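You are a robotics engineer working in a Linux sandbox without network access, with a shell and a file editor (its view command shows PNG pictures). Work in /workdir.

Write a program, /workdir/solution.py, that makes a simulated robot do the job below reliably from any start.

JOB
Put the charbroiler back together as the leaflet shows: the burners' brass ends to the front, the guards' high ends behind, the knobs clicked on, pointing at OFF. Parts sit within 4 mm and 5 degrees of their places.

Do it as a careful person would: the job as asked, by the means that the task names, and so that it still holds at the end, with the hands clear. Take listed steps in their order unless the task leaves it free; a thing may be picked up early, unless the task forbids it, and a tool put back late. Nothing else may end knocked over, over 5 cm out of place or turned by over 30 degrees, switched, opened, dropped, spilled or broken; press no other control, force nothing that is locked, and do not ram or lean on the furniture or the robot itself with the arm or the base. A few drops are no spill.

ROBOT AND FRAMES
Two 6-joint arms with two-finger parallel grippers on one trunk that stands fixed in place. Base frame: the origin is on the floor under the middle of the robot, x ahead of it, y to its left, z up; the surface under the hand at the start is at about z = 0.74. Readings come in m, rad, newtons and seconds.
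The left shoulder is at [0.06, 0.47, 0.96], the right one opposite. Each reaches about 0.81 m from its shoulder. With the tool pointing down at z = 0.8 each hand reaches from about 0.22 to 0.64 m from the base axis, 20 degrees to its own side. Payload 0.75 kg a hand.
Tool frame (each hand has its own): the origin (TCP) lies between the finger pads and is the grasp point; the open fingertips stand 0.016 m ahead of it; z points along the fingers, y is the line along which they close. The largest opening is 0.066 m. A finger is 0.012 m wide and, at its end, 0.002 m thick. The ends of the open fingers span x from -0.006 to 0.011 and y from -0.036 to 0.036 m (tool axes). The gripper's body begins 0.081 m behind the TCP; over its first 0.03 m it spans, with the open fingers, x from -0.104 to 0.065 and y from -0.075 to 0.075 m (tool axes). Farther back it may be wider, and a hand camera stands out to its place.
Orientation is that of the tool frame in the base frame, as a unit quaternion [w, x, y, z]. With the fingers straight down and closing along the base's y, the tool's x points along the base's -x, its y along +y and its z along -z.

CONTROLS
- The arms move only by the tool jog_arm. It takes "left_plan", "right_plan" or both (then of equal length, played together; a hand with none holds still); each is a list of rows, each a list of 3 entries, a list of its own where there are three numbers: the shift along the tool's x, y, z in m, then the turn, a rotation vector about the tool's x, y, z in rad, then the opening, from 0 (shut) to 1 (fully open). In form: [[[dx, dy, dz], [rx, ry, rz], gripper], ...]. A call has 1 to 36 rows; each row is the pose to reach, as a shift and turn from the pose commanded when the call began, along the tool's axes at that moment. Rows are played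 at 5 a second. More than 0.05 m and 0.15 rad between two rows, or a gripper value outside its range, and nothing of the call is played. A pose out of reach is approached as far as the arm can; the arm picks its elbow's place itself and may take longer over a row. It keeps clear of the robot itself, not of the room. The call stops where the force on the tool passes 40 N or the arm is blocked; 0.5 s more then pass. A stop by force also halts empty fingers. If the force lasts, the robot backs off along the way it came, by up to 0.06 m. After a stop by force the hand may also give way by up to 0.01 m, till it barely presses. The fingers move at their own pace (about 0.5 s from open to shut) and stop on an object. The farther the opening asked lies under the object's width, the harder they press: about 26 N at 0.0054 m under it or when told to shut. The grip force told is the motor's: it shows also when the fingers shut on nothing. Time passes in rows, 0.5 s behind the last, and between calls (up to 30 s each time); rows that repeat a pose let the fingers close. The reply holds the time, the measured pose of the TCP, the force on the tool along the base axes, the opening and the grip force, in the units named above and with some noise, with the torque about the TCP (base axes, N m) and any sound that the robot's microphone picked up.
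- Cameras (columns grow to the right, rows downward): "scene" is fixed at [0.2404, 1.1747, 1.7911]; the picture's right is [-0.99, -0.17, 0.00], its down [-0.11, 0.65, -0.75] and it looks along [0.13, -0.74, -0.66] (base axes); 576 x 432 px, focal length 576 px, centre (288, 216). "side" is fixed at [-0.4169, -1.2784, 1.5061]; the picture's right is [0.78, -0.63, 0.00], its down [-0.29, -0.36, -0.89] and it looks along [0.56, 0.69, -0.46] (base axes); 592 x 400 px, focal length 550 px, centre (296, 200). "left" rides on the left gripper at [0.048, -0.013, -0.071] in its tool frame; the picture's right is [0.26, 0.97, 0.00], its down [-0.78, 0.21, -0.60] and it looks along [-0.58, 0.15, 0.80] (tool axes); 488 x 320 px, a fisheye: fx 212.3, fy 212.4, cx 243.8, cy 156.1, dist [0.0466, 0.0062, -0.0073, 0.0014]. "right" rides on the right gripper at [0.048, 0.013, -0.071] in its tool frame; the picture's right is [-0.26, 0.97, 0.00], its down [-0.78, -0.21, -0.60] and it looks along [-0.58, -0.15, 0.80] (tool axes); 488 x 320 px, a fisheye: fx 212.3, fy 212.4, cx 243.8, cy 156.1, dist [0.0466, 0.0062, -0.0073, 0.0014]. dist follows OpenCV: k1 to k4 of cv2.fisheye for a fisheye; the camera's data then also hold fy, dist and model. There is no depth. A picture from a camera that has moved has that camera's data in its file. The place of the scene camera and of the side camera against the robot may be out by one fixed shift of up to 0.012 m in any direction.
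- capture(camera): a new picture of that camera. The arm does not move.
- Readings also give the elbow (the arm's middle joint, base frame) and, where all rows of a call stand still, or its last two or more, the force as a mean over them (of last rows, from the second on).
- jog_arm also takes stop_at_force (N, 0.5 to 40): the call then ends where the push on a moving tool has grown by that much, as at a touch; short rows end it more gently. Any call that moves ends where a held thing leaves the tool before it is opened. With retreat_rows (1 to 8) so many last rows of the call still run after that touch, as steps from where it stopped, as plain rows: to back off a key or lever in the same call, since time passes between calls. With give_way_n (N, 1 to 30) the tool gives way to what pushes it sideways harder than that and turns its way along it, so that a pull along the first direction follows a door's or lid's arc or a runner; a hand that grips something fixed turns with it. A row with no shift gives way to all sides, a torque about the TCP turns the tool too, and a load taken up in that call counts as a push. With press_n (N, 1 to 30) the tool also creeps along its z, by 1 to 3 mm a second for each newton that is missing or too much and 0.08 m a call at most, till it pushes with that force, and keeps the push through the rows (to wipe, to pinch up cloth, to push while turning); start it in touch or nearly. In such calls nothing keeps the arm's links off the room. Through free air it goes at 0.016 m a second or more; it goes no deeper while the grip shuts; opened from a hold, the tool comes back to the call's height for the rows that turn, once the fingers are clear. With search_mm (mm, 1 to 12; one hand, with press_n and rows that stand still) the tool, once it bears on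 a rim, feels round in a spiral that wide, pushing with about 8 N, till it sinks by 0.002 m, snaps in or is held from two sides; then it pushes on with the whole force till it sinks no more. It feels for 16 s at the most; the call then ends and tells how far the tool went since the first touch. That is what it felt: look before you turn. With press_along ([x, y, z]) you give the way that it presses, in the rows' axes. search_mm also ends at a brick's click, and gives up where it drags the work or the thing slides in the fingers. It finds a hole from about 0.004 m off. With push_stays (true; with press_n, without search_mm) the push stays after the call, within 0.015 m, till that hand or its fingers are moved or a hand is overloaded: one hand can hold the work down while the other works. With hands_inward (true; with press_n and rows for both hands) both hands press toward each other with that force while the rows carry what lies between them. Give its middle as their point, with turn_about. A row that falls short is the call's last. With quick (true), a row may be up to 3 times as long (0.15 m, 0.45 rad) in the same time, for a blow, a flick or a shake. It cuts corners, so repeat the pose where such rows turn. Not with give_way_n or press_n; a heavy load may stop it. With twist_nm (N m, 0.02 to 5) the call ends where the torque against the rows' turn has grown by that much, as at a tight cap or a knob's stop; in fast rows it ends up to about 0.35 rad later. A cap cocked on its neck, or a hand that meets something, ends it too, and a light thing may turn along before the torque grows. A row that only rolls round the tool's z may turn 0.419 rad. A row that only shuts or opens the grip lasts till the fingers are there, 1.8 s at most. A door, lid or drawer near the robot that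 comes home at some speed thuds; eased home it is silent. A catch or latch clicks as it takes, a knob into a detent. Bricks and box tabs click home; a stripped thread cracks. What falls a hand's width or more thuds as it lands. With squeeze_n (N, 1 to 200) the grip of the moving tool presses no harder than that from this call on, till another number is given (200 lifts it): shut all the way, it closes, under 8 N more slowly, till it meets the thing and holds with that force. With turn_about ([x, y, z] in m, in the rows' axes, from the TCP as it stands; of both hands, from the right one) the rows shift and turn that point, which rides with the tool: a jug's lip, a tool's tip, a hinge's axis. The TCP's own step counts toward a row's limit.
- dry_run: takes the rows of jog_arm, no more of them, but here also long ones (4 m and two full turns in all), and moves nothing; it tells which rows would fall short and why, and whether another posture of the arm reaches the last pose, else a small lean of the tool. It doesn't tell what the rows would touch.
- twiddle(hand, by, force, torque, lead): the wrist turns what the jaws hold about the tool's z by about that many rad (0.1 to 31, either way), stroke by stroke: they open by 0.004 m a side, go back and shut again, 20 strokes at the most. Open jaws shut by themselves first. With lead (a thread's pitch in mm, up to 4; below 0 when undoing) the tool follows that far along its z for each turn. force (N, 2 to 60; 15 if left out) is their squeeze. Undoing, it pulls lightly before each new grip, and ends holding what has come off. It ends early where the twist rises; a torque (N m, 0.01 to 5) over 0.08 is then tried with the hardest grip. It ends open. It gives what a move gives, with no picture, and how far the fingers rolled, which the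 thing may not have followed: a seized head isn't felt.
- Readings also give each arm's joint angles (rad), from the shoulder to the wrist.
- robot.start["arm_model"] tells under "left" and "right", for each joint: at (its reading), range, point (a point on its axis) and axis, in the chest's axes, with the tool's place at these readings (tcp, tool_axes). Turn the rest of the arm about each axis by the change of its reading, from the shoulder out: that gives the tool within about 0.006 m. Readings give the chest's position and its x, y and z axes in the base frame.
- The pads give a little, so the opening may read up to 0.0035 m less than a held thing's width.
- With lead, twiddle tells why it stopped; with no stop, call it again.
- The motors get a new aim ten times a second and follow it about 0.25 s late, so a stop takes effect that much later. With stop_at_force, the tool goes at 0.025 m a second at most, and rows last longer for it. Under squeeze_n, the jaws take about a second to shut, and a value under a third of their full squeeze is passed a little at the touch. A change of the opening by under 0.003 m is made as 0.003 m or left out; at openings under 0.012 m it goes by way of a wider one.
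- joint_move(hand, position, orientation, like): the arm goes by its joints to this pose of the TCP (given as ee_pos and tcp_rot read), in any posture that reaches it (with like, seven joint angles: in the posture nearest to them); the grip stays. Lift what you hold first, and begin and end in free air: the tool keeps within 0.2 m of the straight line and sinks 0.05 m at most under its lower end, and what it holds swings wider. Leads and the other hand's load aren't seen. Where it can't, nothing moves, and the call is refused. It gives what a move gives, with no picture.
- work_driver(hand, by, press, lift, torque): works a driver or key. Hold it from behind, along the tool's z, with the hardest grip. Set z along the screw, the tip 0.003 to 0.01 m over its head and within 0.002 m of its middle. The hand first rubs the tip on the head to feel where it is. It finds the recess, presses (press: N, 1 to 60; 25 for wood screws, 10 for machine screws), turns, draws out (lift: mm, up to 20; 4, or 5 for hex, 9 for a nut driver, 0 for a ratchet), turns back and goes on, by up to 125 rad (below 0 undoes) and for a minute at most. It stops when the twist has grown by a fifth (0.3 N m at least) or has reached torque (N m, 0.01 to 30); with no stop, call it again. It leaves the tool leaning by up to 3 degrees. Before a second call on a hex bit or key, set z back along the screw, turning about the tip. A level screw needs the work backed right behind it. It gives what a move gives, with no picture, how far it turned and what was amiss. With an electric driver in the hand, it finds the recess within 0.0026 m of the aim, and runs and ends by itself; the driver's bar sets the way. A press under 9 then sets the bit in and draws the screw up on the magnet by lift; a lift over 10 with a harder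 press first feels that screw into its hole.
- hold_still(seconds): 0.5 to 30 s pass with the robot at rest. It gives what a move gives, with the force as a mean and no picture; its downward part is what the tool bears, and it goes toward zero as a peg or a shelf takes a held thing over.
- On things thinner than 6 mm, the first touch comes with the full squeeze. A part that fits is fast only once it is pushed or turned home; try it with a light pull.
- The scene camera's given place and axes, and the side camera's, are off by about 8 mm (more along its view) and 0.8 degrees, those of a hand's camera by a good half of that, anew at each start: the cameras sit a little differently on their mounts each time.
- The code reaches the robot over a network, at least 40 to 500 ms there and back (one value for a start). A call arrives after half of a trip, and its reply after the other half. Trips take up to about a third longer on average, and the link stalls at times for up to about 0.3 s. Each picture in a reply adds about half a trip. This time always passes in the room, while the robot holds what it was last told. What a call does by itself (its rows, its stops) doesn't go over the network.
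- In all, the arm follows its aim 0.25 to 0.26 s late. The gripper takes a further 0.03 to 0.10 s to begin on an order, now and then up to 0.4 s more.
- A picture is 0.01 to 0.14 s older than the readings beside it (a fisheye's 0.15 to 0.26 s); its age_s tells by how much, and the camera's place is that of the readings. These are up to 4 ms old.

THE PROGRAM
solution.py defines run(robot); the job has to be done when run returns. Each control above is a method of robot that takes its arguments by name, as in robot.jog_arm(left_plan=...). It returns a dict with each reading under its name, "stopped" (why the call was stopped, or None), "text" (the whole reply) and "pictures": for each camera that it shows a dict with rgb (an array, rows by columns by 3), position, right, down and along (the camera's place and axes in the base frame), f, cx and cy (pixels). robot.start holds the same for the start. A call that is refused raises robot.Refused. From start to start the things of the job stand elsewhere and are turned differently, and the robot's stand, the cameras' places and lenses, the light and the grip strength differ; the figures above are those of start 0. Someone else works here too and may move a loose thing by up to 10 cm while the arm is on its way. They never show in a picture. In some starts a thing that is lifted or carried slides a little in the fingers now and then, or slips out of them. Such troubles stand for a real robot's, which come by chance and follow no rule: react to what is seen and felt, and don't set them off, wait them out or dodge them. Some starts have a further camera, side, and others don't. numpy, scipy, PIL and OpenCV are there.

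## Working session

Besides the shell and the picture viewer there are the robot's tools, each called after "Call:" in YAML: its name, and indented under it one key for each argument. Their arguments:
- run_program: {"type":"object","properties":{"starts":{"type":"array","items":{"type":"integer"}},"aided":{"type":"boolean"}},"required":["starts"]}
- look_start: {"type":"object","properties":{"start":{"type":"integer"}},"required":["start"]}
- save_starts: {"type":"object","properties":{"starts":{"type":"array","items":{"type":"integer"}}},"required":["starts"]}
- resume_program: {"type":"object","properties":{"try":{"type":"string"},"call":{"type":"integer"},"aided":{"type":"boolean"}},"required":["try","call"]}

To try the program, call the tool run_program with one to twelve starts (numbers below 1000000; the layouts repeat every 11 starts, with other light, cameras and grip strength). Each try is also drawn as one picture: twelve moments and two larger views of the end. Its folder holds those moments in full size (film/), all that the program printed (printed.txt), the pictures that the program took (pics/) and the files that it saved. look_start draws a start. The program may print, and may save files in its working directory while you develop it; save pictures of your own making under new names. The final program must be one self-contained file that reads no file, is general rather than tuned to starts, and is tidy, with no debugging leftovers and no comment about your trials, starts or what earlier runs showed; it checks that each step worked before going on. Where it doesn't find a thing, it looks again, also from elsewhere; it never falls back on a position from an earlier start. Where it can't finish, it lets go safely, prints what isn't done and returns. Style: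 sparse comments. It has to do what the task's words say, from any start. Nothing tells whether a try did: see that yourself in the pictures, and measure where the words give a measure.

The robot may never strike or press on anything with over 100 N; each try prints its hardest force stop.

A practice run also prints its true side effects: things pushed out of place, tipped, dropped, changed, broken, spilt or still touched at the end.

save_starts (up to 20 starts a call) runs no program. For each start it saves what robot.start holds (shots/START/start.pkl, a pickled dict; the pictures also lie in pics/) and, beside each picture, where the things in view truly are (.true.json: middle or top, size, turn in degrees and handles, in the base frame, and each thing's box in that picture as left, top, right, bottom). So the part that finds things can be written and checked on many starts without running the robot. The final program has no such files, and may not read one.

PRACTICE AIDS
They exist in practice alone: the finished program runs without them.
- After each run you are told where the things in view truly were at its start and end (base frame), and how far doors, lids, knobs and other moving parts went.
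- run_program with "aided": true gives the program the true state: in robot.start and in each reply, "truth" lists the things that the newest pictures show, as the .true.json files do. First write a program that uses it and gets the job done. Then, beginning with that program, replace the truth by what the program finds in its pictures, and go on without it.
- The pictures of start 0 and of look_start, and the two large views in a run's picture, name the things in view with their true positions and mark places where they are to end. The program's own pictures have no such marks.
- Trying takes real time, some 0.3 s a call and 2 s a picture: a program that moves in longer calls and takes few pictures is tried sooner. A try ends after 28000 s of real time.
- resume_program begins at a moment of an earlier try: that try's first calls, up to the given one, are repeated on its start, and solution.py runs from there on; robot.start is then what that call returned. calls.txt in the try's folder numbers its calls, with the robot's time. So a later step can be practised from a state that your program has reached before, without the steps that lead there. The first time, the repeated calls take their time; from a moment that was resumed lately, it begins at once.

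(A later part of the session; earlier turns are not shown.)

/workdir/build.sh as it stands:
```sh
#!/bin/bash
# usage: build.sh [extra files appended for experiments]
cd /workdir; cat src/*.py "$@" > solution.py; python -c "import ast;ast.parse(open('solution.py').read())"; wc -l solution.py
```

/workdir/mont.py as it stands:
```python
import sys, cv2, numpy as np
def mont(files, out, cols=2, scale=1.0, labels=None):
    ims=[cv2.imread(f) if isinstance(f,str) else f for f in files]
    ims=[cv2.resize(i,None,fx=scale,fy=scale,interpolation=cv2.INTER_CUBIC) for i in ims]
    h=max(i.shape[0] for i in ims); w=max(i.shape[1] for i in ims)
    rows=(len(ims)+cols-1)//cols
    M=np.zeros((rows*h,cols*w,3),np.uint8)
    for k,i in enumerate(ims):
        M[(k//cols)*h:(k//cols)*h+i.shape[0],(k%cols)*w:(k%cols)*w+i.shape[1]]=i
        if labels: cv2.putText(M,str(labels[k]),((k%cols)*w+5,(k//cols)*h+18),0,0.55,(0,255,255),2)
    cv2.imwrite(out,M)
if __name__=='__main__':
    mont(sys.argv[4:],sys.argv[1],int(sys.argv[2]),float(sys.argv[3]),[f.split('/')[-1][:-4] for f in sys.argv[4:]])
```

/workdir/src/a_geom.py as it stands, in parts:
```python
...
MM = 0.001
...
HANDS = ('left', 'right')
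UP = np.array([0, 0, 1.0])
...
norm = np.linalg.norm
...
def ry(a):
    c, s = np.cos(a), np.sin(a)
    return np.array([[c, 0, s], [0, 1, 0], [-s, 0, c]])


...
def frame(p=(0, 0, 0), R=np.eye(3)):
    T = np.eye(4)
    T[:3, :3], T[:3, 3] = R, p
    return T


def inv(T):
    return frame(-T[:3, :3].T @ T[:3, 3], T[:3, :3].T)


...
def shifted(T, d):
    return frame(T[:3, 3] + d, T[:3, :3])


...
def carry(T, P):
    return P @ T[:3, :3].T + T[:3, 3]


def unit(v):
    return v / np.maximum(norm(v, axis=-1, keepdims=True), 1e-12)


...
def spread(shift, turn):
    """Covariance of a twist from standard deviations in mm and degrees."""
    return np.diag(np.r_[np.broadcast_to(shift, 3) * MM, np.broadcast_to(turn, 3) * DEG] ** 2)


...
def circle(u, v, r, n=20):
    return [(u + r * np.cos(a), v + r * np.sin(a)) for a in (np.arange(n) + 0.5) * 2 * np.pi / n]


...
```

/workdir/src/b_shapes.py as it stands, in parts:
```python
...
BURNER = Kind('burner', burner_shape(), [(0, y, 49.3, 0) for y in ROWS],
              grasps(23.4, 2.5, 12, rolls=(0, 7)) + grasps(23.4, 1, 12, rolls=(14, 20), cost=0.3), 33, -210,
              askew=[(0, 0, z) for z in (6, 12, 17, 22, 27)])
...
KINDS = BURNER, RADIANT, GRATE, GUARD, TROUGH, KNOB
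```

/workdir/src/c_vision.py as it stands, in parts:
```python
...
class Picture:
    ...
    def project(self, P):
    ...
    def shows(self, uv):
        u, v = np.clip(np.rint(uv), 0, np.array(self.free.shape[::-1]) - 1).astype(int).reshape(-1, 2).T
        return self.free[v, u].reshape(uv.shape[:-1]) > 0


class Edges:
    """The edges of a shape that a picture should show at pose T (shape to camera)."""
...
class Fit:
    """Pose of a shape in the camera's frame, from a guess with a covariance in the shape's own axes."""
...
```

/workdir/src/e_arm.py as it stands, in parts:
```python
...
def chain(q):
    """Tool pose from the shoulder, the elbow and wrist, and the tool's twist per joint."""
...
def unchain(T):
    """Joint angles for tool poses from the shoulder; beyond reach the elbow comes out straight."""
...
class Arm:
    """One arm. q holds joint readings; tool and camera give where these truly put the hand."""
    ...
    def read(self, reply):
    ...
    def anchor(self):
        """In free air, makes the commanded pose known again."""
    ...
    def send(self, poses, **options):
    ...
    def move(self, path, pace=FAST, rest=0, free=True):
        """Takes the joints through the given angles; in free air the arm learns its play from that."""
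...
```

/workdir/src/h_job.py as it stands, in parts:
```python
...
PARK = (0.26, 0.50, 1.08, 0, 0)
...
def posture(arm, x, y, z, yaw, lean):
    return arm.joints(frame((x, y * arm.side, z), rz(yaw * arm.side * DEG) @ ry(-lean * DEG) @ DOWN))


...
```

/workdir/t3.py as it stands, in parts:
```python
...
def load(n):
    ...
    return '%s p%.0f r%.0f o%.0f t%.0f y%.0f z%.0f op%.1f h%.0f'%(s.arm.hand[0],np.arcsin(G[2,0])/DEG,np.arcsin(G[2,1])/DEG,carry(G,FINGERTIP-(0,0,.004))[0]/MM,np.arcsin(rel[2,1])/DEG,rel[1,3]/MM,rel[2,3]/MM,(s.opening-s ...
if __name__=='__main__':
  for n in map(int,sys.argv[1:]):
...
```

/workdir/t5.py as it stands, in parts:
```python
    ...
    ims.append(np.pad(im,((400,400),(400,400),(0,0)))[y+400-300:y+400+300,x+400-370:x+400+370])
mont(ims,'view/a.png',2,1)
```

```bash
cd /workdir && cat > t12.py <<'EOF'
exec(open('off.py').read())
L=pickle.load(open('runs/015_start5/log.pkl','rb'))
f=lambda v,p=0:' '.join(('%5.'+str(p)+'f')%x for x in v)
c0=L[0][1]
for tag,c,q,T,r in L[8:50]:
    C=chain(c)[0]; P=(C[:3,3]+(0.06,.47,.96))*1e3
    w=lambda q: norm(chain(q)[1][1])*1e3
    print('%-5s'%tag,'c',f((c-c0)[[2]]*1e3),' q-c',f((q-c)*1e3,0),' P',f(P,2),' dr %.2f'%(w(q)-w(c)))
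EOF
python3 t12.py
```

```text
still c     0  q-c     2    10    29    -3   -11    -2  P 510.96 47.41 1000.21  dr -1.08
j2    c     5  q-c     1    12    37    -1   -18    -2  P 510.62 47.80 998.48  dr -1.43
j2    c    10  q-c     2    11    16    -3    -6     2  P 510.26 48.21 996.76  dr -0.63
j2    c    15  q-c     1    11    13    -3    -8     2  P 509.91 48.62 995.04  dr -0.52
j2    c    20  q-c     1    12    19    -3   -10    -0  P 509.54 49.04 993.32  dr -0.75
j2    c    25  q-c     1    12    12    -3    -4     2  P 509.17 49.46 991.60  dr -0.48
j2    c    30  q-c     1    13     7    -3    -3     2  P 508.79 49.89 989.89  dr -0.28
j2    c    35  q-c     1    14    10    -3    -4    -0  P 508.41 50.33 988.18  dr -0.42
j2    c    40  q-c     1    14     1    -3     1    -0  P 508.03 50.77 986.47  dr -0.02
j2    c    45  q-c     1    34   -39    -3    24     7  P 507.63 51.22 984.77  dr 1.55
j2    c    50  q-c     1    41    -1    -3     3    -0  P 507.24 51.68 983.07  dr 0.03
j2    c    45  q-c     1    36   -25    -3    22     5  P 507.63 51.22 984.77  dr 1.03
j2    c    40  q-c     1    38   -20    -3    17     4  P 508.03 50.77 986.47  dr 0.82
j2    c    35  q-c     1    37   -12    -3    13     4  P 508.41 50.33 988.18  dr 0.46
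j2    c    30  q-c     0    38    -4    -3     8     2  P 508.79 49.89 989.89  dr 0.17
j2    c    25  q-c     0    35   -11    -3    13     2  P 509.17 49.46 991.60  dr 0.41
j2    c    20  q-c     0    37    -2    -3     3    -2  P 509.54 49.04 993.32  dr 0.06
j2    c    15  q-c     0    34   -10    -3    11    -2  P 509.91 48.62 995.04  dr 0.35
j2    c    10  q-c     0    39     3    -3     2    -0  P 510.26 48.21 996.76  dr -0.09
j2    c     5  q-c    -0    30   -21    -3    17     4  P 510.62 47.80 998.48  dr 0.72
j2    c     0  q-c     0    30   -28    -3    24     5  P 510.96 47.41 1000.21  dr 0.92
j2    c    -5  q-c     0    37    14    -3    -6    -0  P 511.31 47.02 1001.94  dr -0.51
j2    c   -10  q-c     0    32    -2    -3     6    -0  P 511.64 46.63 1003.67  dr 0.06
j2    c   -15  q-c     0    28   -18    -3    18     4  P 511.97 46.25 1005.41  dr 0.57
j2    c   -20  q-c     0    32    -3    -3     3    -2  P 512.30 45.88 1007.14  dr 0.08
j2    c   -25  q-c     0    29    -4    -3    10    -2  P 512.62 45.52 1008.88  dr 0.13
j2    c   -30  q-c    -0    37    30    -3   -13     2  P 512.93 45.16 1010.62  dr -1.00
j2    c   -35  q-c    -0    24    -5    -5    10     7  P 513.24 44.81 1012.37  dr 0.16
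j2    c   -40  q-c     0    32    31    -5   -13     2  P 513.54 44.46 1014.11  dr -0.99
j2    c   -45  q-c     0    27     1    -5     3     5  P 513.84 44.12 1015.86  dr -0.04
j2    c   -50  q-c     0    26    -9    -5     8     7  P 514.13 43.79 1017.61  dr 0.25
j2    c   -45  q-c     1    28     8    -5    -1     2  P 513.84 44.12 1015.86  dr -0.24
j2    c   -40  q-c     0    28    12    -5    -7    -0  P 513.54 44.46 1014.11  dr -0.37
j2    c   -35  q-c     0    21   -11    -5    12     5  P 513.24 44.81 1012.37  dr 0.33
j2    c   -30  q-c     1    29    13    -5    -6     4  P 512.93 45.16 1010.62  dr -0.42
j2    c   -25  q-c     0    25   -10    -3    10    -0  P 512.62 45.52 1008.88  dr 0.31
j2    c   -20  q-c    -0    27   -20    -3    10     2  P 512.30 45.88 1007.14  dr 0.61
j2    c   -15  q-c    -0    28     2    -3     3    -2  P 511.97 46.25 1005.41  dr -0.06
j2    c   -10  q-c     0    27    -7    -5    10    -0  P 511.64 46.63 1003.67  dr 0.23
j2    c    -5  q-c    -0    32    12    -3    -3    -2  P 511.31 47.02 1001.94  dr -0.44
j2    c     0  q-c    -0    32     7    -3     1    -2  P 510.96 47.41 1000.21  dr -0.26
j1    c     0  q-c    -0    24     5    -3     1    -2  P 511.16 47.18 995.29  dr -0.18
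```

```bash
cd /workdir && cat > t13.py <<'EOF'
exec(open('off.py').read())
L=pickle.load(open('runs/015_start5/log.pkl','rb'))
S=np.array([.06,.47,.96])
R_=Rotation
def rnd(x,s): return np.round(x/s)*s
def ori(R,mode,s):
    r=R_.from_matrix(R)
    if mode=='quat': return R_.from_quat(rnd(r.as_quat(),s)).as_matrix()
    if mode=='vec': return R_.from_rotvec(rnd(r.as_rotvec(),s)).as_matrix()
    if mode=='eul': return R_.from_euler('xyz',rnd(r.as_euler('xyz'),s)).as_matrix()
    if mode=='mat': u,_,v=np.linalg.svd(rnd(R,s)); return u@v
for rs in (1e-9,1e-3,5e-4,2e-3):
  for mode,s in (('quat',1e-9),('quat',1e-3),('quat',1e-2),('vec',1e-2),('eul',1e-2),('mat',1e-2)):
    out=[]
    for seg in (L[8:121],L[129:]):
        E=[]
        for b in seg:
            C=chain(b[1])[0]; C=frame(rnd(C[:3,3]+S,rs)-S,ori(C[:3,:3],mode,s)); E.append(b[2]-unchain(C))
        out.append(np.diff(np.array(E),axis=0).std(0)*1e3)
    print(rs,mode,s,np.round(out[0],1),np.round(out[1],1))
EOF
python3 t13.py
```

```text
1e-09 quat 1e-09 [ 0.3  6.1 17.7  0.8 11.4  2.7] [0.6 2.9 2.  1.6 2.7 1.2]
1e-09 quat 0.001 [ 0.4  5.9 19.   1.3 12.3  3.1] [0.7 3.  2.3 1.8 2.8 1.4]
1e-09 quat 0.01 [ 2.1 26.2 53.6  7.1 34.3 10. ] [ 3.7  5.8  8.3  8.7 11.   5.4]
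1e-09 vec 0.01 [ 1.4 12.6 30.   4.6 19.5  6.7] [1.7 3.8 5.2 4.  7.  3.1]
1e-09 eul 0.01 [ 1.6 13.2 28.8  5.3 19.   6.5] [1.8 4.3 5.4 4.5 7.3 3.5]
1e-09 mat 0.01 [ 1.4 13.4 30.7  4.7 19.5  6. ] [2.3 3.9 4.7 5.2 6.3 3.6]
0.001 quat 1e-09 [ 0.9  7.2 21.3  0.8 12.9  3.2] [1.2 3.1 3.  1.7 3.  1.7]
0.001 quat 0.001 [ 0.9  7.6 23.2  1.3 14.   3.7] [1.3 3.2 3.1 1.8 3.1 1.9]
0.001 quat 0.01 [ 2.3 26.7 55.2  7.  35.  10. ] [ 4.   6.1  8.7  8.7 11.1  5.7]
0.001 vec 0.01 [ 1.8 13.7 33.1  4.7 20.6  7. ] [1.9 3.9 5.7 4.1 7.3 3.3]
0.001 eul 0.01 [ 1.7 14.4 32.6  5.3 20.7  7. ] [2.2 4.8 6.4 4.5 7.7 3.8]
0.001 mat 0.01 [ 1.5 14.5 34.   4.6 20.8  6.4] [2.4 4.1 5.2 5.1 6.6 3.5]
0.0005 quat 1e-09 [ 0.4  6.6 19.7  0.8 12.3  3. ] [0.8 2.9 2.4 1.6 2.8 1.3]
0.0005 quat 0.001 [ 0.5  6.5 21.1  1.3 13.1  3.4] [0.9 3.  2.6 1.8 3.  1.5]
0.0005 quat 0.01 [ 2.2 25.6 52.9  7.1 33.8 10. ] [ 3.8  5.9  8.4  8.7 11.   5.5]
0.0005 vec 0.01 [ 1.4 11.7 29.3  4.6 19.1  6.4] [1.8 3.9 5.6 4.1 7.1 3.2]
0.0005 eul 0.01 [ 1.6 14.1 31.1  5.3 20.   6.5] [1.9 4.4 5.6 4.5 7.3 3.5]
0.0005 mat 0.01 [ 1.5 13.2 31.3  4.7 19.7  6.1] [2.4 4.  5.  5.2 6.4 3.7]
0.002 quat 1e-09 [ 1.2 13.9 28.2  1.  15.4  4.8] [2.1 4.1 4.9 1.7 4.  2.5]
0.002 quat 0.001 [ 1.3 13.5 28.4  1.4 15.7  4.9] [2.2 4.2 5.2 1.9 4.2 2.6]
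0.002 quat 0.01 [ 2.6 30.  59.7  7.2 36.3 11. ] [ 3.9  6.   8.7  8.6 11.2  5.4]
0.002 vec 0.01 [ 1.8 18.  38.3  4.6 22.7  8. ] [2.8 4.8 6.9 4.1 7.5 3.9]
0.002 eul 0.01 [ 2.  18.4 37.1  5.4 22.1  8.2] [2.8 4.8 6.  4.6 7.2 4.2]
0.002 mat 0.01 [ 2.  17.6 36.8  4.7 21.7  7.3] [2.9 4.9 6.5 5.2 7.  4.1]
```

View /workdir/runs/014_start16/film.png

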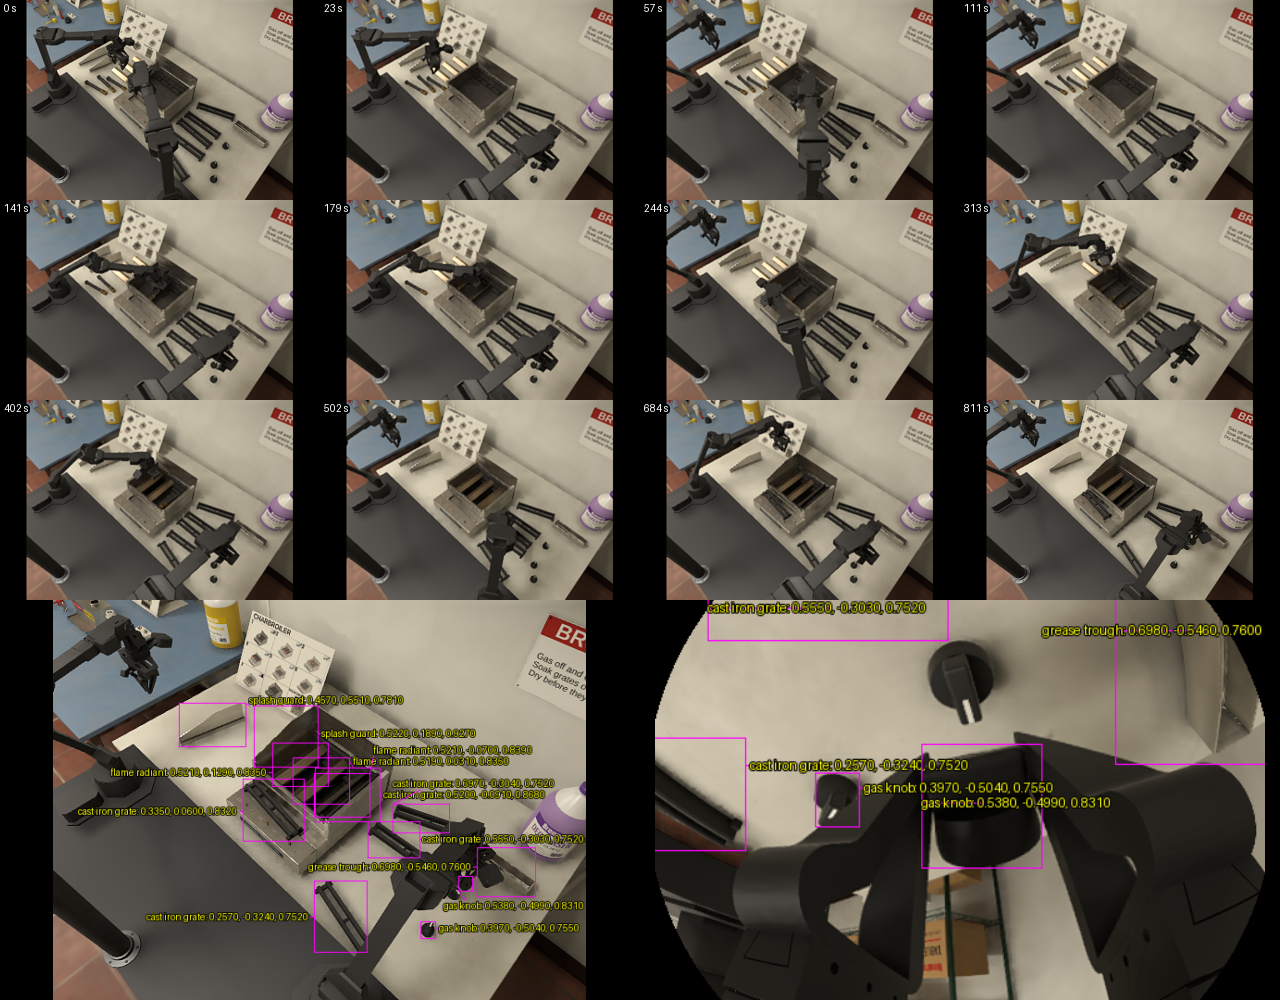

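```bash
cd /workdir && grep -n "^ 339 !!\|^ 342 !!" runs/014_start16/log.txt; ls runs/014_start16/film; grep -v "creep err" runs/014_start14/log.txt | sed -e 's/dtool \[[^]]*\]//' | cut -c1-210 | grep -v "look body n0 s0.00 *$" | head -70; cat runs/014_start14/printed.txt
```

```text
308: 339 !! jog_arm stopped in row 7 (left hand): the force on the tool passed its limit at 40 N (the readings are from after the stop); the commanded pose is now the measured one left joints allow a turn about the tool's z of: [2.094, -3.84] / stops so far: 1, the hardest at 40 N / stopped in row 7 (left hand): the force on the tool passed its limit at 40 N (the readings are from after the stop); the commanded pose is now the measured one
313: 342 !! jog_arm stopped in row 3 (left hand): the force on the tool passed its limit at 40 N (the readings are from after the stop); the commanded pose is now the measured one left joints allow a turn about the tool's z of: [2.094, -3.84] / stops so far: 2, the hardest at 40 N / stopped in row 3 (left hand): the force on the tool passed its limit at 40 N (the readings are from after the stop); the commanded pose is now the measured one
00_0s.png
01_23s.png
02_57s.png
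03_111s.png
04_141s.png
05_179s.png
06_244s.png
07_313s.png
08_402s.png
09_502s.png
10_684s.png
11_811s.png
  48 survey {} body [493.1   7.1] 1.11 cpu 50
  48 W [ 28.7 -15.2   0.    0.    0.   -1.3] rms 0.4 true body [521.7 -19.7] -0.24
  48 PLAN burner [366. 353. 740.] cost 1.5 0.2s seat 1 l p-32 r-7 o1 w23 t0 z0 op7.0 h50 | l p-32 r-7 o1 w23 t0 z0 op7.0 h41
  51 measure burner True n152 s0.77 d [-0.3  2.7  0.   0.   0.  -0.5] true-mine [-0.8  0.5  0.2] yaw 0.7
  53 measure burner True n165 s0.73 d [ 0.1 -0.4  0.   0.   0.   0.1] true-mine [-0.9  0.8  0.2] yaw 0.5
  56 fingers 0.0 -> 22.9 F23 moved [ 0.6 -0.2  1.5  0.  -0.1 -0. ]
  59 look body n0 s0.00  | load s0.50 d[-0.8  0.2  0.5  0.7  1.8  0.6] true-mine [-0.3  1.5 -0.1] yaw -0.3
  59 PLAN burner [359. 353. 796.] cost 0.3 0.2s seat 1 l p-34 r-8 o2 w23 t0 z0 op5.0 h41
  61 look body n637 s0.62  | load s0.33 d[-0.3  0.   0.3  0.  -0.5  0.1] | x-2.1 y-0.8,0.9 z42.4,42.1 true-mine [-0.7 -0.3 -0.3] yaw -0.2
  63 look body n585 s0.65  | load s0.39 d[-1.2  0.3 -0.6  0.4  2.   0.3] | x-3.2 y1.3,2.8 z35.2,27.0 true-mine [ 0.  -1.2  0.8] yaw -1.2
  65 look body n479 s0.65  | load s0.43 d[-0.4  0.1  0.2  0.1  0.2  0.1] | x-4.1 y6.9,6.8 z17.6,10.7 true-mine [ 1.  -1.  -0.2] yaw -0.7
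  67 look body n545 s0.66  | load s0.42 d[ 0.1  0.2 -0.1  0.1  0.1  0.1] | x-1.4 y3.4,4.2 z25.3,20.8 true-mine [ 0.3 -1.1  0.9] yaw -1.0
  69 look body n555 s0.66  | load s0.42 d[ 0.2 -0.1  0.3 -0.1 -0.2 -0. ] | x-1.1 y-2.6,-2.8 z26.7,29.7 true-mine [ 0.6 -0.7  0.7] yaw -0.7
  71 look body n568 s0.65  | load s0.45 d[ 0.1  0.1 -0.2  0.   0.1  0.1] | x2.4 y-1.9,-2.8 z24.1,29.6 true-mine [ 0.2 -1.1  1.1] yaw -0.5
  73 look body n566 s0.64  | load s0.44 d[ 0.3  0.  -0.1  0.1 -0.6 -0.1] | x3.9 y-5.2,-5.0 z21.7,29.9 true-mine [-0.2 -0.5  0.1] yaw -0.8
  75 look body n562 s0.66  | load s0.44 d[ 0.3 -0.2 -0.2 -0.3 -2.3 -0.1] | x4.2 y-4.2,-5.0 z14.7,29.1 true-mine [-0.1 -1.1  1.1] yaw -0.5
  76 fingers 33.4 -> 33.8 F0 moved [ 0.5  0.6  1.1  0.1  0.4 -0.2]
  79 look body n1033 s0.53 
  79 measure burner False n110 s0.34 d [0. 0. 0. 0. 0. 0.] true-mine [ 3.3 -3.3 16.9] yaw -1.8
  79 PLAN burner [306. 314. 740.] cost 2.3 0.2s seat 2 l p-22 r20 o-10 w23 t0 z0 op3.5 h50 | l p-22 r20 o-10 w23 t0 z0 op5.0 h41
  82 measure burner True n126 s0.76 d [-0.4  1.5  0.   0.   0.   0.2] true-mine [-0.6  2.4  0.2] yaw 0.1
  84 measure burner True n190 s0.55 d [ 1.4  0.9  0.   0.   0.  -0.3] true-mine [-2.   1.5  0.2] yaw 0.4
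  87 fingers 0.0 -> 22.8 F24 moved [ 0.2 -0.4  0.8  0.1 -0.   0. ]
  90 look body n0 s0.00  | load s0.45 d[ 1.2  0.4 -0.5  0.1  0.3  0.1] true-mine [-2.8  2.2 -0.2] yaw 0.5
  90 PLAN burner [303. 317. 797.] cost 0.6 0.1s seat 2 l p-23 r20 o-11 w23 t0 z0 op3.5 h41
  92 look body n372 s0.59  | load s0.44 d[-0.9 -0.3  0.3 -0.6 -0.2 -0.6] | x-5.1 y-0.7,-3.6 z37.9,36.6 true-mine [-2.2 -0.8 -0.3] yaw 1.1
  94 look body n350 s0.57  | load s0.45 d[ 0.  -0.4 -0.2 -0.2 -0.  -0.4] | x-0.1 y0.1,0.2 z35.8,38.0 true-mine [-1.9 -0.9 -0. ] yaw 1.2
  96 look body n326 s0.55  | load s0.46 d[-0.2 -0.   0.1  0.1  0.1  0.1] | x0.8 y-1.5,-0.5 z27.8,31.0 true-mine [-2.7  0.2 -0.5] yaw 0.9
  98 look body n296 s0.52  | load s0.45 d[-0.1 -0.2  0.1 -0.1 -0.  -0.1] | x0.8 y-1.2,-1.6 z18.9,21.3 true-mine [-1.8 -0.3 -0.2] yaw 1.4
 100 look body n237 s0.45  | load s0.46 d[-0.6  0.2 -0.1  0.5  1.3  0.7] | x0.7 y-3.4,-1.5 z13.6,11.5 true-mine [-2.  -0.2  0.4] yaw 1.7
 102 look body n241 s0.47  | load s0.41 d[-0.9  0.3 -0.3  0.3  3.3  1.3] | x-0.0 y-2.9,-0.7 z13.4,2.2 true-mine [-1.8  0.1 -0.8] yaw 0.6
 103 fingers 30.4 -> 30.7 F0 moved [-2.3 -0.1 -1.2  0.3 -0.7 -1. ]
 106 look body n707 s0.55 
 106 measure burner True n103 s0.63 d [-0.3  0.1  1.2 -3.1 -0.2  0.1] true-mine [-1.8 -0.6 -0.3] yaw 0.2
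 106 PLAN burner [218. 301. 740.] cost 5.6 4.8s seat 0 l p-8 r-20 o-0 w23 t0 z0 op3.5 h50 | l p-8 r-20 o-0 w23 t0 z0 op3.5 h50 | r p-15 r-20 o0 w23 t0 z0 op3.5 h50 | r p-15 r-20 o0 w23 t0 z0 op7.0 h41
 109 look body n286 s0.65 
 109 measure burner True n188 s0.72 d [ 1.1  0.   0.   0.   0.  -0. ] true-mine [-2.9  3.6  0.2] yaw 0.1
 111 look body n158 s0.68 
 111 measure burner True n213 s0.67 d [ 0.8 -0.4  0.   0.   0.   0.2] true-mine [-3.7  4.   0.2] yaw -0.1
 114 fingers 0.0 -> 22.8 F24 moved [ 0.  -0.2  0.2  0.  -0.1 -0.1]
 117 look body n189 s0.61  | load s0.73 d[ 0.   0.2 -0.7  0.1 -0.7  0.3] true-mine [-0.1  3.1  0.1] yaw -0.1
 117 PLAN burner [217. 306. 797.] cost 4.5 0.4s seat 0 l p-8 r-20 o-0 w23 t0 z0 op5.0 h50 | r p-15 r-20 o0 w23 t0 z0 op3.5 h50 | r p-15 r-20 o0 w23 t0 z0 op7.0 h41
 119 look body n544 s0.57  | load s0.65 d[ 2.6  0.3 -1.2  0.4  0.3  0.1] | x1.2 y1.8,1.5 z50.9,49.4 true-mine [-1.5  2.3  0.6] yaw 0.3
 121 look body n398 s0.56  | load s0.64 d[ 0.8  0.   0.1  0.3  0.2 -0.1] | x0.7 y1.7,0.1 z9.3,7.6 true-mine [-3.1  2.1  0.3] yaw -0.3
 123 look body n373 s0.56  | load s0.65 d[ 0.1  0.1 -0.   0.3 -0.3 -0.2] | x0.4 y0.9,0.2 z1.6,0.9 true-mine [-2.7  1.5  0.5] yaw 0.4
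 124 fingers 33.4 -> 33.5 F0 moved [-0.1 -0.3  0.2  0.1 -0.1 -0. ]
 127 look body n701 s0.55 
 127 measure burner True n180 s0.68 d [-1.1  0.1  0.2  0.3 -0.3 -0.7] true-mine [-1.1  1.8  0.5] yaw 0.9
 127 PLAN burner [282.  37. 820.] cost 1.8 0.2s seat 0 r p-15 r-20 o0 w23 t-0 z0 op5.0 h50 | r p-15 r-20 o0 w23 t0 z0 op7.0 h41
 131 look body n1028 s0.61 
 131 measure burner True n101 s0.89 d [-0.3  0.2  0.   0.   0.1  0.2] true-mine [-0.8  1.7  0.5] yaw 0.7
 133 look body n662 s0.61 
 133 measure burner True n187 s0.77 d [ 0.9 -0.2 -0.2  0.1  0.1  0. ] true-mine [-1.8  1.9  0.7] yaw 0.7
 136 fingers 0.0 -> 22.8 F24 moved [ 0.1  0.3  0.9 -0.1 -0.2 -0.1]
 139 look body n823 s0.61  | load s0.76 d[-0.1 -1.  -2.4 -0.2 -2.5  1.2] true-mine [-1.5  1.6  0.9] yaw 0.7
 139 PLAN burner [276.  31. 861.] cost 4.5 0.3s seat 0 r p-13 r-20 o1 w23 t0 z0 op7.0 h50 | r p-15 r-20 o0 w23 t0 z0 op3.5 h50 | r p-15 r-20 o0 w23 t0 z0 op7.0 h41
 141 look body n842 s0.62  | load s0.80 d[ 0.1 -0.1 -0.1 -0.2 -0.1  0.1] | x-0.3 y0.7,1.6 z52.2,54.2 true-mine [-1.8  1.7  0.6] yaw -0.0
 143 look body n604 s0.63  | load s0.71 d[ 0.2 -0.2 -0.2 -0.3 -0.2  0.1] | x1.2 y-1.6,-0.7 z7.4,9.3 true-mine [-2.2  2.   0.4] yaw -0.0
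 145 look body n587 s0.66  | load s0.71 d[-0.1  0.   0.1 -0.2  0.2 -0.1] | x-0.4 y0.0,-1.1 z0.5,0.8 true-mine [-1.8  2.3  1. ] yaw 0.5
 146 fingers 37.4 -> 37.6 F0 moved [0.2 0.2 0.2 0.  0.1 0.1]
 149 look body n1071 s0.62 
 149 measure burner True n105 s0.86 d [-0.3  0.7  0.2 -0.4  0.5 -0.8] true-mine [-2.1  2.1  0.5] yaw 1.1
 149 PLAN burner [282.  38. 820.] cost 1.7 0.2s seat 0 r p-15 r-20 o0 w23 t0 z0 op3.5 h50 | r p-15 r-20 o0 w23 t0 z0 op7.0 h41
 152 look body n1034 s0.59 
 152 measure burner True n99 s0.81 d [-0.   0.2  0.   0.  -0.  -0.2] true-mine [-2.   1.8  0.5] yaw 1.2
 154 look body n671 s0.61 
 154 measure burner True n174 s0.75 d [-0.3 -0.   0.2  0.1 -0.2  0.2] true-mine [-1.7  1.9  0.3] yaw 1.0
 157 fingers 0.0 -> 22.7 F24 moved [ 0.  -0.1  0.4  0.1  0.  -0.1]
 160 look body n832 s0.60  | load s0.78 d[ 0.2 -0.3 -0.6  0.3 -1.2  0.6] true-mine [-1.5  2.1  1. ] yaw 0.3
 160 PLAN burner [275.  33. 873.] cost 0.9 0.1s seat 0 r p-14 r-20 o0 w23 t0 z0 op7.0 h41
the right arm has no clear way
the right arm has no clear way
the right arm has no clear way
the right arm has no clear way
the right arm was stopped: stopped in row 3 (right hand): the held thing left the tool; the commanded pose is now the measured one
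a grate is not where it was seen
a grate is not where it was seen
a grate is not where it was seen
the right arm has no clear way
the left arm cannot reach
a trough is not where it was seen
```

```bash
cd /workdir && cat > dev/e8.py <<'EOF'


import pickle
def run(robot):
    log = []; a, R = [Arm(robot, h) for h in HANDS]
    R.anchor(); R.move([posture(R, *PARK)]); a.anchor()
    a.move([posture(a, .50, .06, 1.0, 0, 24)], rest=1)
    C = a.command; radial = unit(C[:3, 3] * (1, 1, 0))
    def visit(tag, v, T, n=1, rest=2):
        far = shifted(T, -radial * 0.008 + UP * 0.03)
        r = a.send([far, far] + [shifted(T, (far[:3, 3] - T[:3, 3]) * (1 - k / n)) for k in range(1, n + 1)] + [T] * rest)
        log.append((tag, v, unchain(T), a.q))
    for k in range(10): visit('same', k, C)
    for k in range(10): visit('slow', k, C, 6)
    for k in range(8): visit('long', k, C, 1, 10)
    for k in range(24): visit('x', k, shifted(C, (1e-4 * k, 0, 0)))
    for k in range(24): visit('pitch', k, C @ frame(R=ry(5e-4 * k)))
    pickle.dump(log, open('log.pkl', 'wb'))
EOF
./build.sh dev/e8.py
```

```text
1557 solution.py
```

Call:
run_program:
  starts: [5]

```text
start 5: the program ran to its end; ended at 154 s after 80 calls; force stops 0; side effects: none; picture: runs/016_start5/film.png
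truly, at the start (base frame, m): tube burner middle [0.264, 0.413, 0.752], turned 11.0 degrees; flame radiant middle [0.47, 0.36, 0.753], turned 0.0 degrees; tube burner middle [0.337, 0.391, 0.752], turned -1.0 degrees; flame radiant middle [0.563, 0.355, 0.753], turned -1.0 degrees; tube burner middle [0.39, 0.332, 0.752], turned 7.0 degrees; flame radiant middle [0.658, 0.344, 0.753], turned -2.0 degrees; cast iron grate middle [0.257, -0.324, 0.752], turned -14.0 degrees; cast iron grate middle [0.378, -0.315, 0.752], turned 4.0 degrees; cast iron grate middle [0.474, -0.302, 0.752], turned -1.0 degrees; cast iron grate middle [0.555, -0.303, 0.752], turned 3.0 degrees; cast iron grate middle [0.697, -0.304, 0.752], turned 21.0 degrees; splash guard middle [0.457, 0.551, 0.781], turned -103.0 degrees; splash guard middle [0.439, 0.67, 0.781], turned -100.0 degrees; grease trough middle [0.698, -0.546, 0.76], turned 89.0 degrees; gas knob middle [0.334, -0.548, 0.755], turned -69.0 degrees; gas knob middle [0.397, -0.505, 0.755], turned -80.0 degrees
truly, at the end (base frame, m): tube burner middle [0.264, 0.413, 0.752], turned 11.0 degrees; flame radiant middle [0.47, 0.36, 0.753], turned 0.0 degrees; tube burner middle [0.337, 0.391, 0.752], turned -1.0 degrees; flame radiant middle [0.563, 0.355, 0.753], turned -1.0 degrees; tube burner middle [0.39, 0.332, 0.752], turned 7.0 degrees; flame radiant middle [0.658, 0.344, 0.753], turned -2.0 degrees; cast iron grate middle [0.257, -0.324, 0.752], turned -14.0 degrees; cast iron grate middle [0.378, -0.315, 0.752], turned 4.0 degrees; cast iron grate middle [0.474, -0.302, 0.752], turned -1.0 degrees; cast iron grate middle [0.555, -0.303, 0.752], turned 3.0 degrees; cast iron grate middle [0.697, -0.304, 0.752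], turned 21.0 degrees; splash guard middle [0.457, 0.551, 0.781], turned -103.0 degrees; splash guard middle [0.439, 0.67, 0.781], turned -100.0 degrees; grease trough middle [0.698, -0.546, 0.76], turned 89.0 degrees; gas knob middle [0.334, -0.548, 0.755], turned -69.0 degrees; gas knob middle [0.397, -0.505, 0.755], turned -80.0 degrees
```

```bash
cd /workdir && cat > t14.py <<'EOF'
exec(open('off.py').read())
L=pickle.load(open('runs/016_start5/log.pkl','rb'))
f=lambda v,p=0:' '.join(('%3.'+str(p)+'f')%x for x in v)
print(L[0][2])
for tag in ('same','slow','long','x','pitch'):
    E=np.array([q-c for t,v,c,q in L if t==tag])*1e3
    P=np.array([chain(q)[0][:3,3]-chain(c)[0][:3,3] for t,v,c,q in L if t==tag])*1e3
    print(tag,P.std(0).round(2))
    for j in (0,1,2,4): print('  J%d'%(j+1),f(E[:,j]))
EOF
python3 t14.py
```

```text
[-0.854  0.753  0.672  0.317  1.428 -0.853]
same [0.86 1.19 2.72]
  J1   1   1   1   2  -0  -2  -1  -0  -0  -0
  J2   5   5   6   6   6   6   9  18  23  24
  J3  13  16  19  14  30   9  -6  -9 -28 -11
  J5   3  -4  -9  -7 -11   1   7   3  15   9
slow [0.43 0.34 2.01]
  J1  -0  -0  -2  -2  -2  -2  -2  -2  -2  -2
  J2  24  24  17  17  17  17  17  17  17  17
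  J3  -2  -0   5   3  -9  10   7   5   7   0
  J5   4   5   0   3   8   0  -0   1   0   4
long [0.49 0.8  3.27]
  J1  -2  -2  -4  -3  -3  -1  -0  -0
  J2  17  17  18  19  18  15  15  15
  J3  16 -11  -7  19   4  14  12  14
  J5  -2   8   8  -4   2  -3  -2  -4
x [1.08 1.02 6.07]
  J1  -0  -0  -0  -1  -1  -1  -1  -1  -3  -3  -2   2   2   1  -1  -1  -1  -1  -2  -4  -3   0   0   2
  J2  15  14  14  14  14  16  17  17  16  18  14  12  13  14  13  13  29  30  31  32  30  28  26  23
  J3  -4 -11  -7   3   6 -16 -11  -8  -7  15  49  29   2   6  -6 -15 -45 -46 -35 -12  -8  18  17 -18
  J5   2  14  10   3   0  13  12  10  10   0 -19 -12  -4  -4   6  16  26  26  22  11   9  -6  -2  13
pitch [1.08 1.25 6.28]
  J1   5  -1  -5  -4  -4  -3  -2  -2  -0  -0  -2  -2  -2  -1   1   2   2   2   2  -1  -1   0  -0  -0
  J2  36  20  19  19  17  16  20  20  20  20  19  13  10   9  11   9   9   6   7   6   6   7   8   7
  J3  12  11   0   8  -5 -14 -32 -17 -13  -2  -2  56  -7 -13  28  15  39  12  25  19   7  -1  21  21
  J5  -2   2   9   5  11  13  22  14  11   7   8 -19  10  12 -13  -3 -16   0  -9  -5  -1   3  -7  -1
```

```bash
cd /workdir && cat off.py && cat > t15.py <<'EOF'
exec(open('off.py').read())
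import sys
K={k.name:k for k in KINDS}
def get(run,n):
    return next(d for d in pickle.load(open('runs/%s/dump.pkl'%run,'rb')) if d['n']==n)
def panel(d,gamma=0.6,s=1.5,overlay=True):
    pic=Picture(d['raw']); im=(255*(pic.rgb/255)**gamma).astype(np.uint8); im=cv2.resize(im,None,fx=s,fy=s,interpolation=cv2.INTER_CUBIC)
    if overlay:
      for i,(k,T,seat) in enumerate(d['parts']):
        if norm(T[:3,3]-d['camera'][:3,3])>.3: continue
        E=Edges(pic,K[k].shape,inv(d['camera'])@T,spacing=7)
        for u in E.uv: cv2.circle(im,tuple(int(x) for x in ((u+.5)*s-.5).round()),1,(0,255,0) if i==d['load'] else (0,200,255),-1)
    cv2.putText(im,str(d['n']),(5,20),0,.7,(255,255,0),2)
    return im
if __name__=='__main__':
    ims=[panel(get(*(a.split(':')[0],int(a.split(':')[1])))) for a in sys.argv[1:]]
    if len(ims)%2: ims.append(0*ims[0])
    cv2.imwrite('view/a.png',np.vstack([np.hstack(ims[i:i+2]) for i in range(0,len(ims),2)])[...,::-1])
EOF
python3 t15.py 014_start14:63 014_start14:79 014_start16:159 014_start16:163
```

```text
import pickle, time, json, glob
for f in sorted(glob.glob('/workdir/src/*.py')): exec(compile(open(f).read(),f,'exec'))
from mont import mont
np.set_printoptions(precision=3, suppress=True, linewidth=170)
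def draw(pic,items,s=2,gamma=.6):
    im=cv2.resize((255*(pic.rgb[...,::-1]/255)**gamma).astype(np.uint8),None,fx=s,fy=s,interpolation=cv2.INTER_CUBIC)
    for e,hit in items:
        for k,uv in enumerate(e.uv):
            h=1 if hit is None else hit[k]
            cv2.circle(im,tuple(np.rint(((uv+.5)*s-.5)*8).astype(int)),6,(0,255,0) if h>.4 else (0,0,255),-1,cv2.LINE_AA,3)
    return im
def darkmask(pic,hand):
    poly=np.array([[0,320],[0,205],[50,200],[171,122],[186,144],[164,320],[0,320],[408,320],[315,112],[315,84],[488,108],[488,320]])
    if hand=='left': poly=poly*[-1,1]+[487,0]+[-0,10]
    m=np.zeros_like(pic.free); cv2.fillPoly(m,[poly.astype(np.int32)],1); return cv2.dilate(m,np.ones((9,9),np.uint8))
KNAME={'tube burner':'burner','flame radiant':'radiant','cast iron grate':'grate','splash guard':'guard','grease trough':'trough','gas knob':'knob'}
def tpose(t):
    k=KNAME[t['name']]; return k,flat(t['centre'][0],t['centre'][1],(t['yaw']+(0 if k=='trough' else 90))*DEG,t['foot_top_z'][0])
def truth(n):
    seen={}
    for f in glob.glob('/workdir/shots/%d/pics/*.true.json'%n):
        for t in json.load(open(f))['things']: seen[tuple(t['centre'])]=t
    return [tpose(t) for t in seen.values() if t['name'] in KNAME]
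def views(run):
    st,log=pickle.load(open('/workdir/runs/%s/log.pkl'%run,'rb')); last=st; out=[]
    for e in log:
        if e[0]=='go': last=e[4]
        elif e[1] in HANDS: out.append((e[1],e[4]['pictures'][e[1]],last))
    return out
def surveys():
    return {int(d.split('start')[1]):d for d in sorted(glob.glob('/workdir/runs/01[01]_start*'))}
class Fake: pass
def calibrated(n):
    st,log=pickle.load(open(surveys()[n]+'/log.pkl','rb')); r=Fake(); r.start=st
    body,*cal=pickle.load(open('/workdir/cal.pkl','rb'))[n]; V=[]; arms=[]
    for h,c in zip(HANDS,cal):
        arm=Arm(r,h); arm.mount,arm.errors,arm.cov=c; arms.append(arm)
        for q,p in [(q,Picture(p)) for c,q,p in log if c==h][1:]:
            for P in fingers_at(.066): p.hide(carry(inv(arm.mount),P),3)
            arm.q=q; V.append((p,arm.camera(),arm.camera_cov()))
    return body,arms,V,-(arms[0].errors[:3]+arms[1].errors[:3])/2*(1,1,0)
def tmatch(kind,T,tr,off):
    best=(9,0)
    for k,P in tr:
        if k==kind.name: best=min(best,(norm(P[:2,3]-T[:2,3]-off[:2]),min(abs(wrap(yaw_of(P@t)-yaw_of(T)))/DEG for t in kind.turns)))
    return best
```

View /workdir/view/a.png

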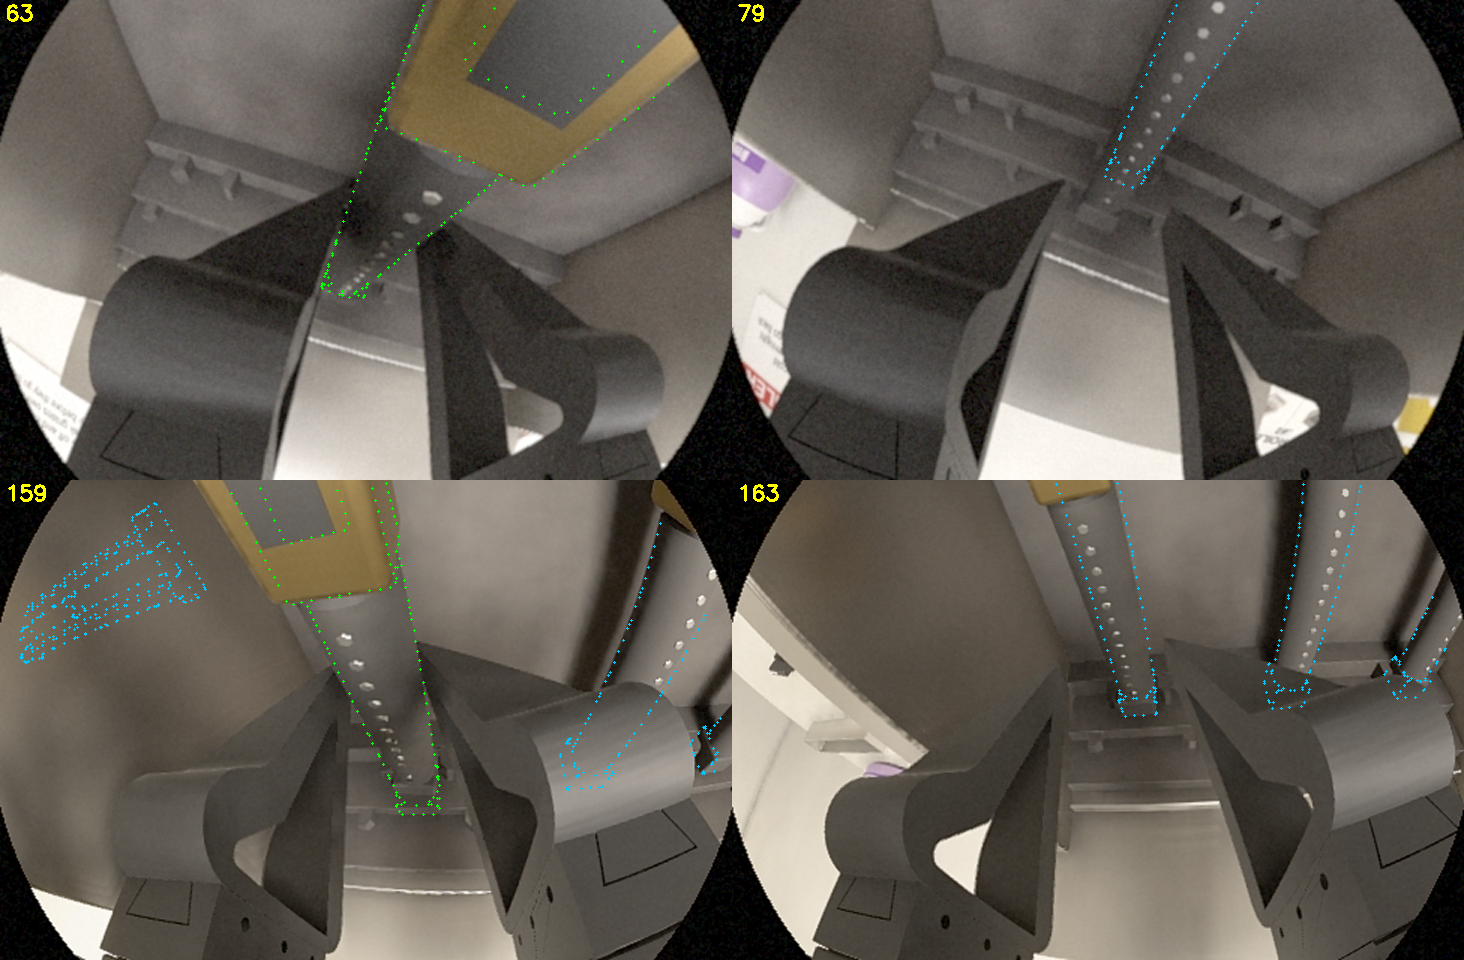

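```bash
cd /workdir && cat > t16.py <<'EOF'
exec(open('t15.py').read().split("if __name__")[0])
ims=[]
for run,n in (('014_start16',51),('014_start16',53),('014_start16',113),('014_start16',115),('014_start16',139),('014_start16',141),('014_start14',53),('014_start14',133)):
    d=get(run,n); pic=Picture(d['raw'])
    T=min((T for k,T,s in d['parts'] if k=='burner'),key=lambda T:norm(T[:3,3]-(d['camera']@inv(d['mount']))[:3,3]))
    f=Fit(pic,BURNER.shape,inv(d['camera'])@T,spread((3,3,1),(.5,.5,2)))
    X,Y=np.meshgrid(np.arange(-105,105,1/7),np.arange(-6,6,1/7))
    uv=pic.project(carry(f.pose,np.stack([X,Y,0*X+23.8],-1)*MM))
    im=pic.read(pic.rgb,uv)*pic.shows(uv)[...,None]; im=(255*(im/255)**.6).astype(np.uint8)
    for x in range(-100,101,10): im[:8 if x%50 else 20,int((x+105)*7)]=(255,0,0)
    ims.append(im)
    g=im.mean(2)[32:52].mean(0); g=g-gaussian_filter1d(g,25); g=gaussian_filter1d(g,3)
    pk=[i for i in range(1,len(g)-1) if g[i]>g[i-1] and g[i]>=g[i+1] and g[i]>6]
    print(n,np.round(np.array(pk)/7-105,1))
cv2.imwrite('view/a.png',np.vstack(ims)[...,::-1])
EOF
python3 t16.py
```

```text
51 [-39.6 -30.1 -21.3 -12.1  -3.1   6.   15.   23.9  32.7  41.7  50.7  59.7  68.6 100.4]
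53 [-47.4 -39.6 -30.4 -21.3 -12.3  -3.3   5.7  14.7  23.7  32.7  41.7  50.4  59.7  68.6 100. ]
113 [-100.4  -90.1  -63.4  -51.9  -40.4  -31.1  -22.3  -13.3   -4.1    4.9   13.9   23.    32.    41.    50.1   59.1   68.3]
115 [-100.4  -63.9  -52.4  -40.7  -31.1  -22.6  -13.4   -4.7    4.7   13.1   22.3   31.3   40.4   49.4   58.7]
139 [-57.  -53.6 -40.4 -31.4 -22.3 -13.1  -4.3   4.9  13.9  23.   32.   40.7  50.1  59.1  68.3 101.1]
141 [-62.4 -52.9 -40.1 -32.  -22.1 -13.   -4.    5.1  13.9  22.7  32.   41.1  49.9  59.   67.7 100.3]
53 [-61.1 -53.  -39.9 -30.7 -21.6 -12.6  -3.6   5.4  14.1  23.3  31.6  40.7  49.9  58.4  66.9]
133 [-58.7 -52.3 -40.  -30.7 -23.  -12.9  -3.9   3.9  14.1  22.6  31.6  40.1  50.   59.6  68.   99.4]
```

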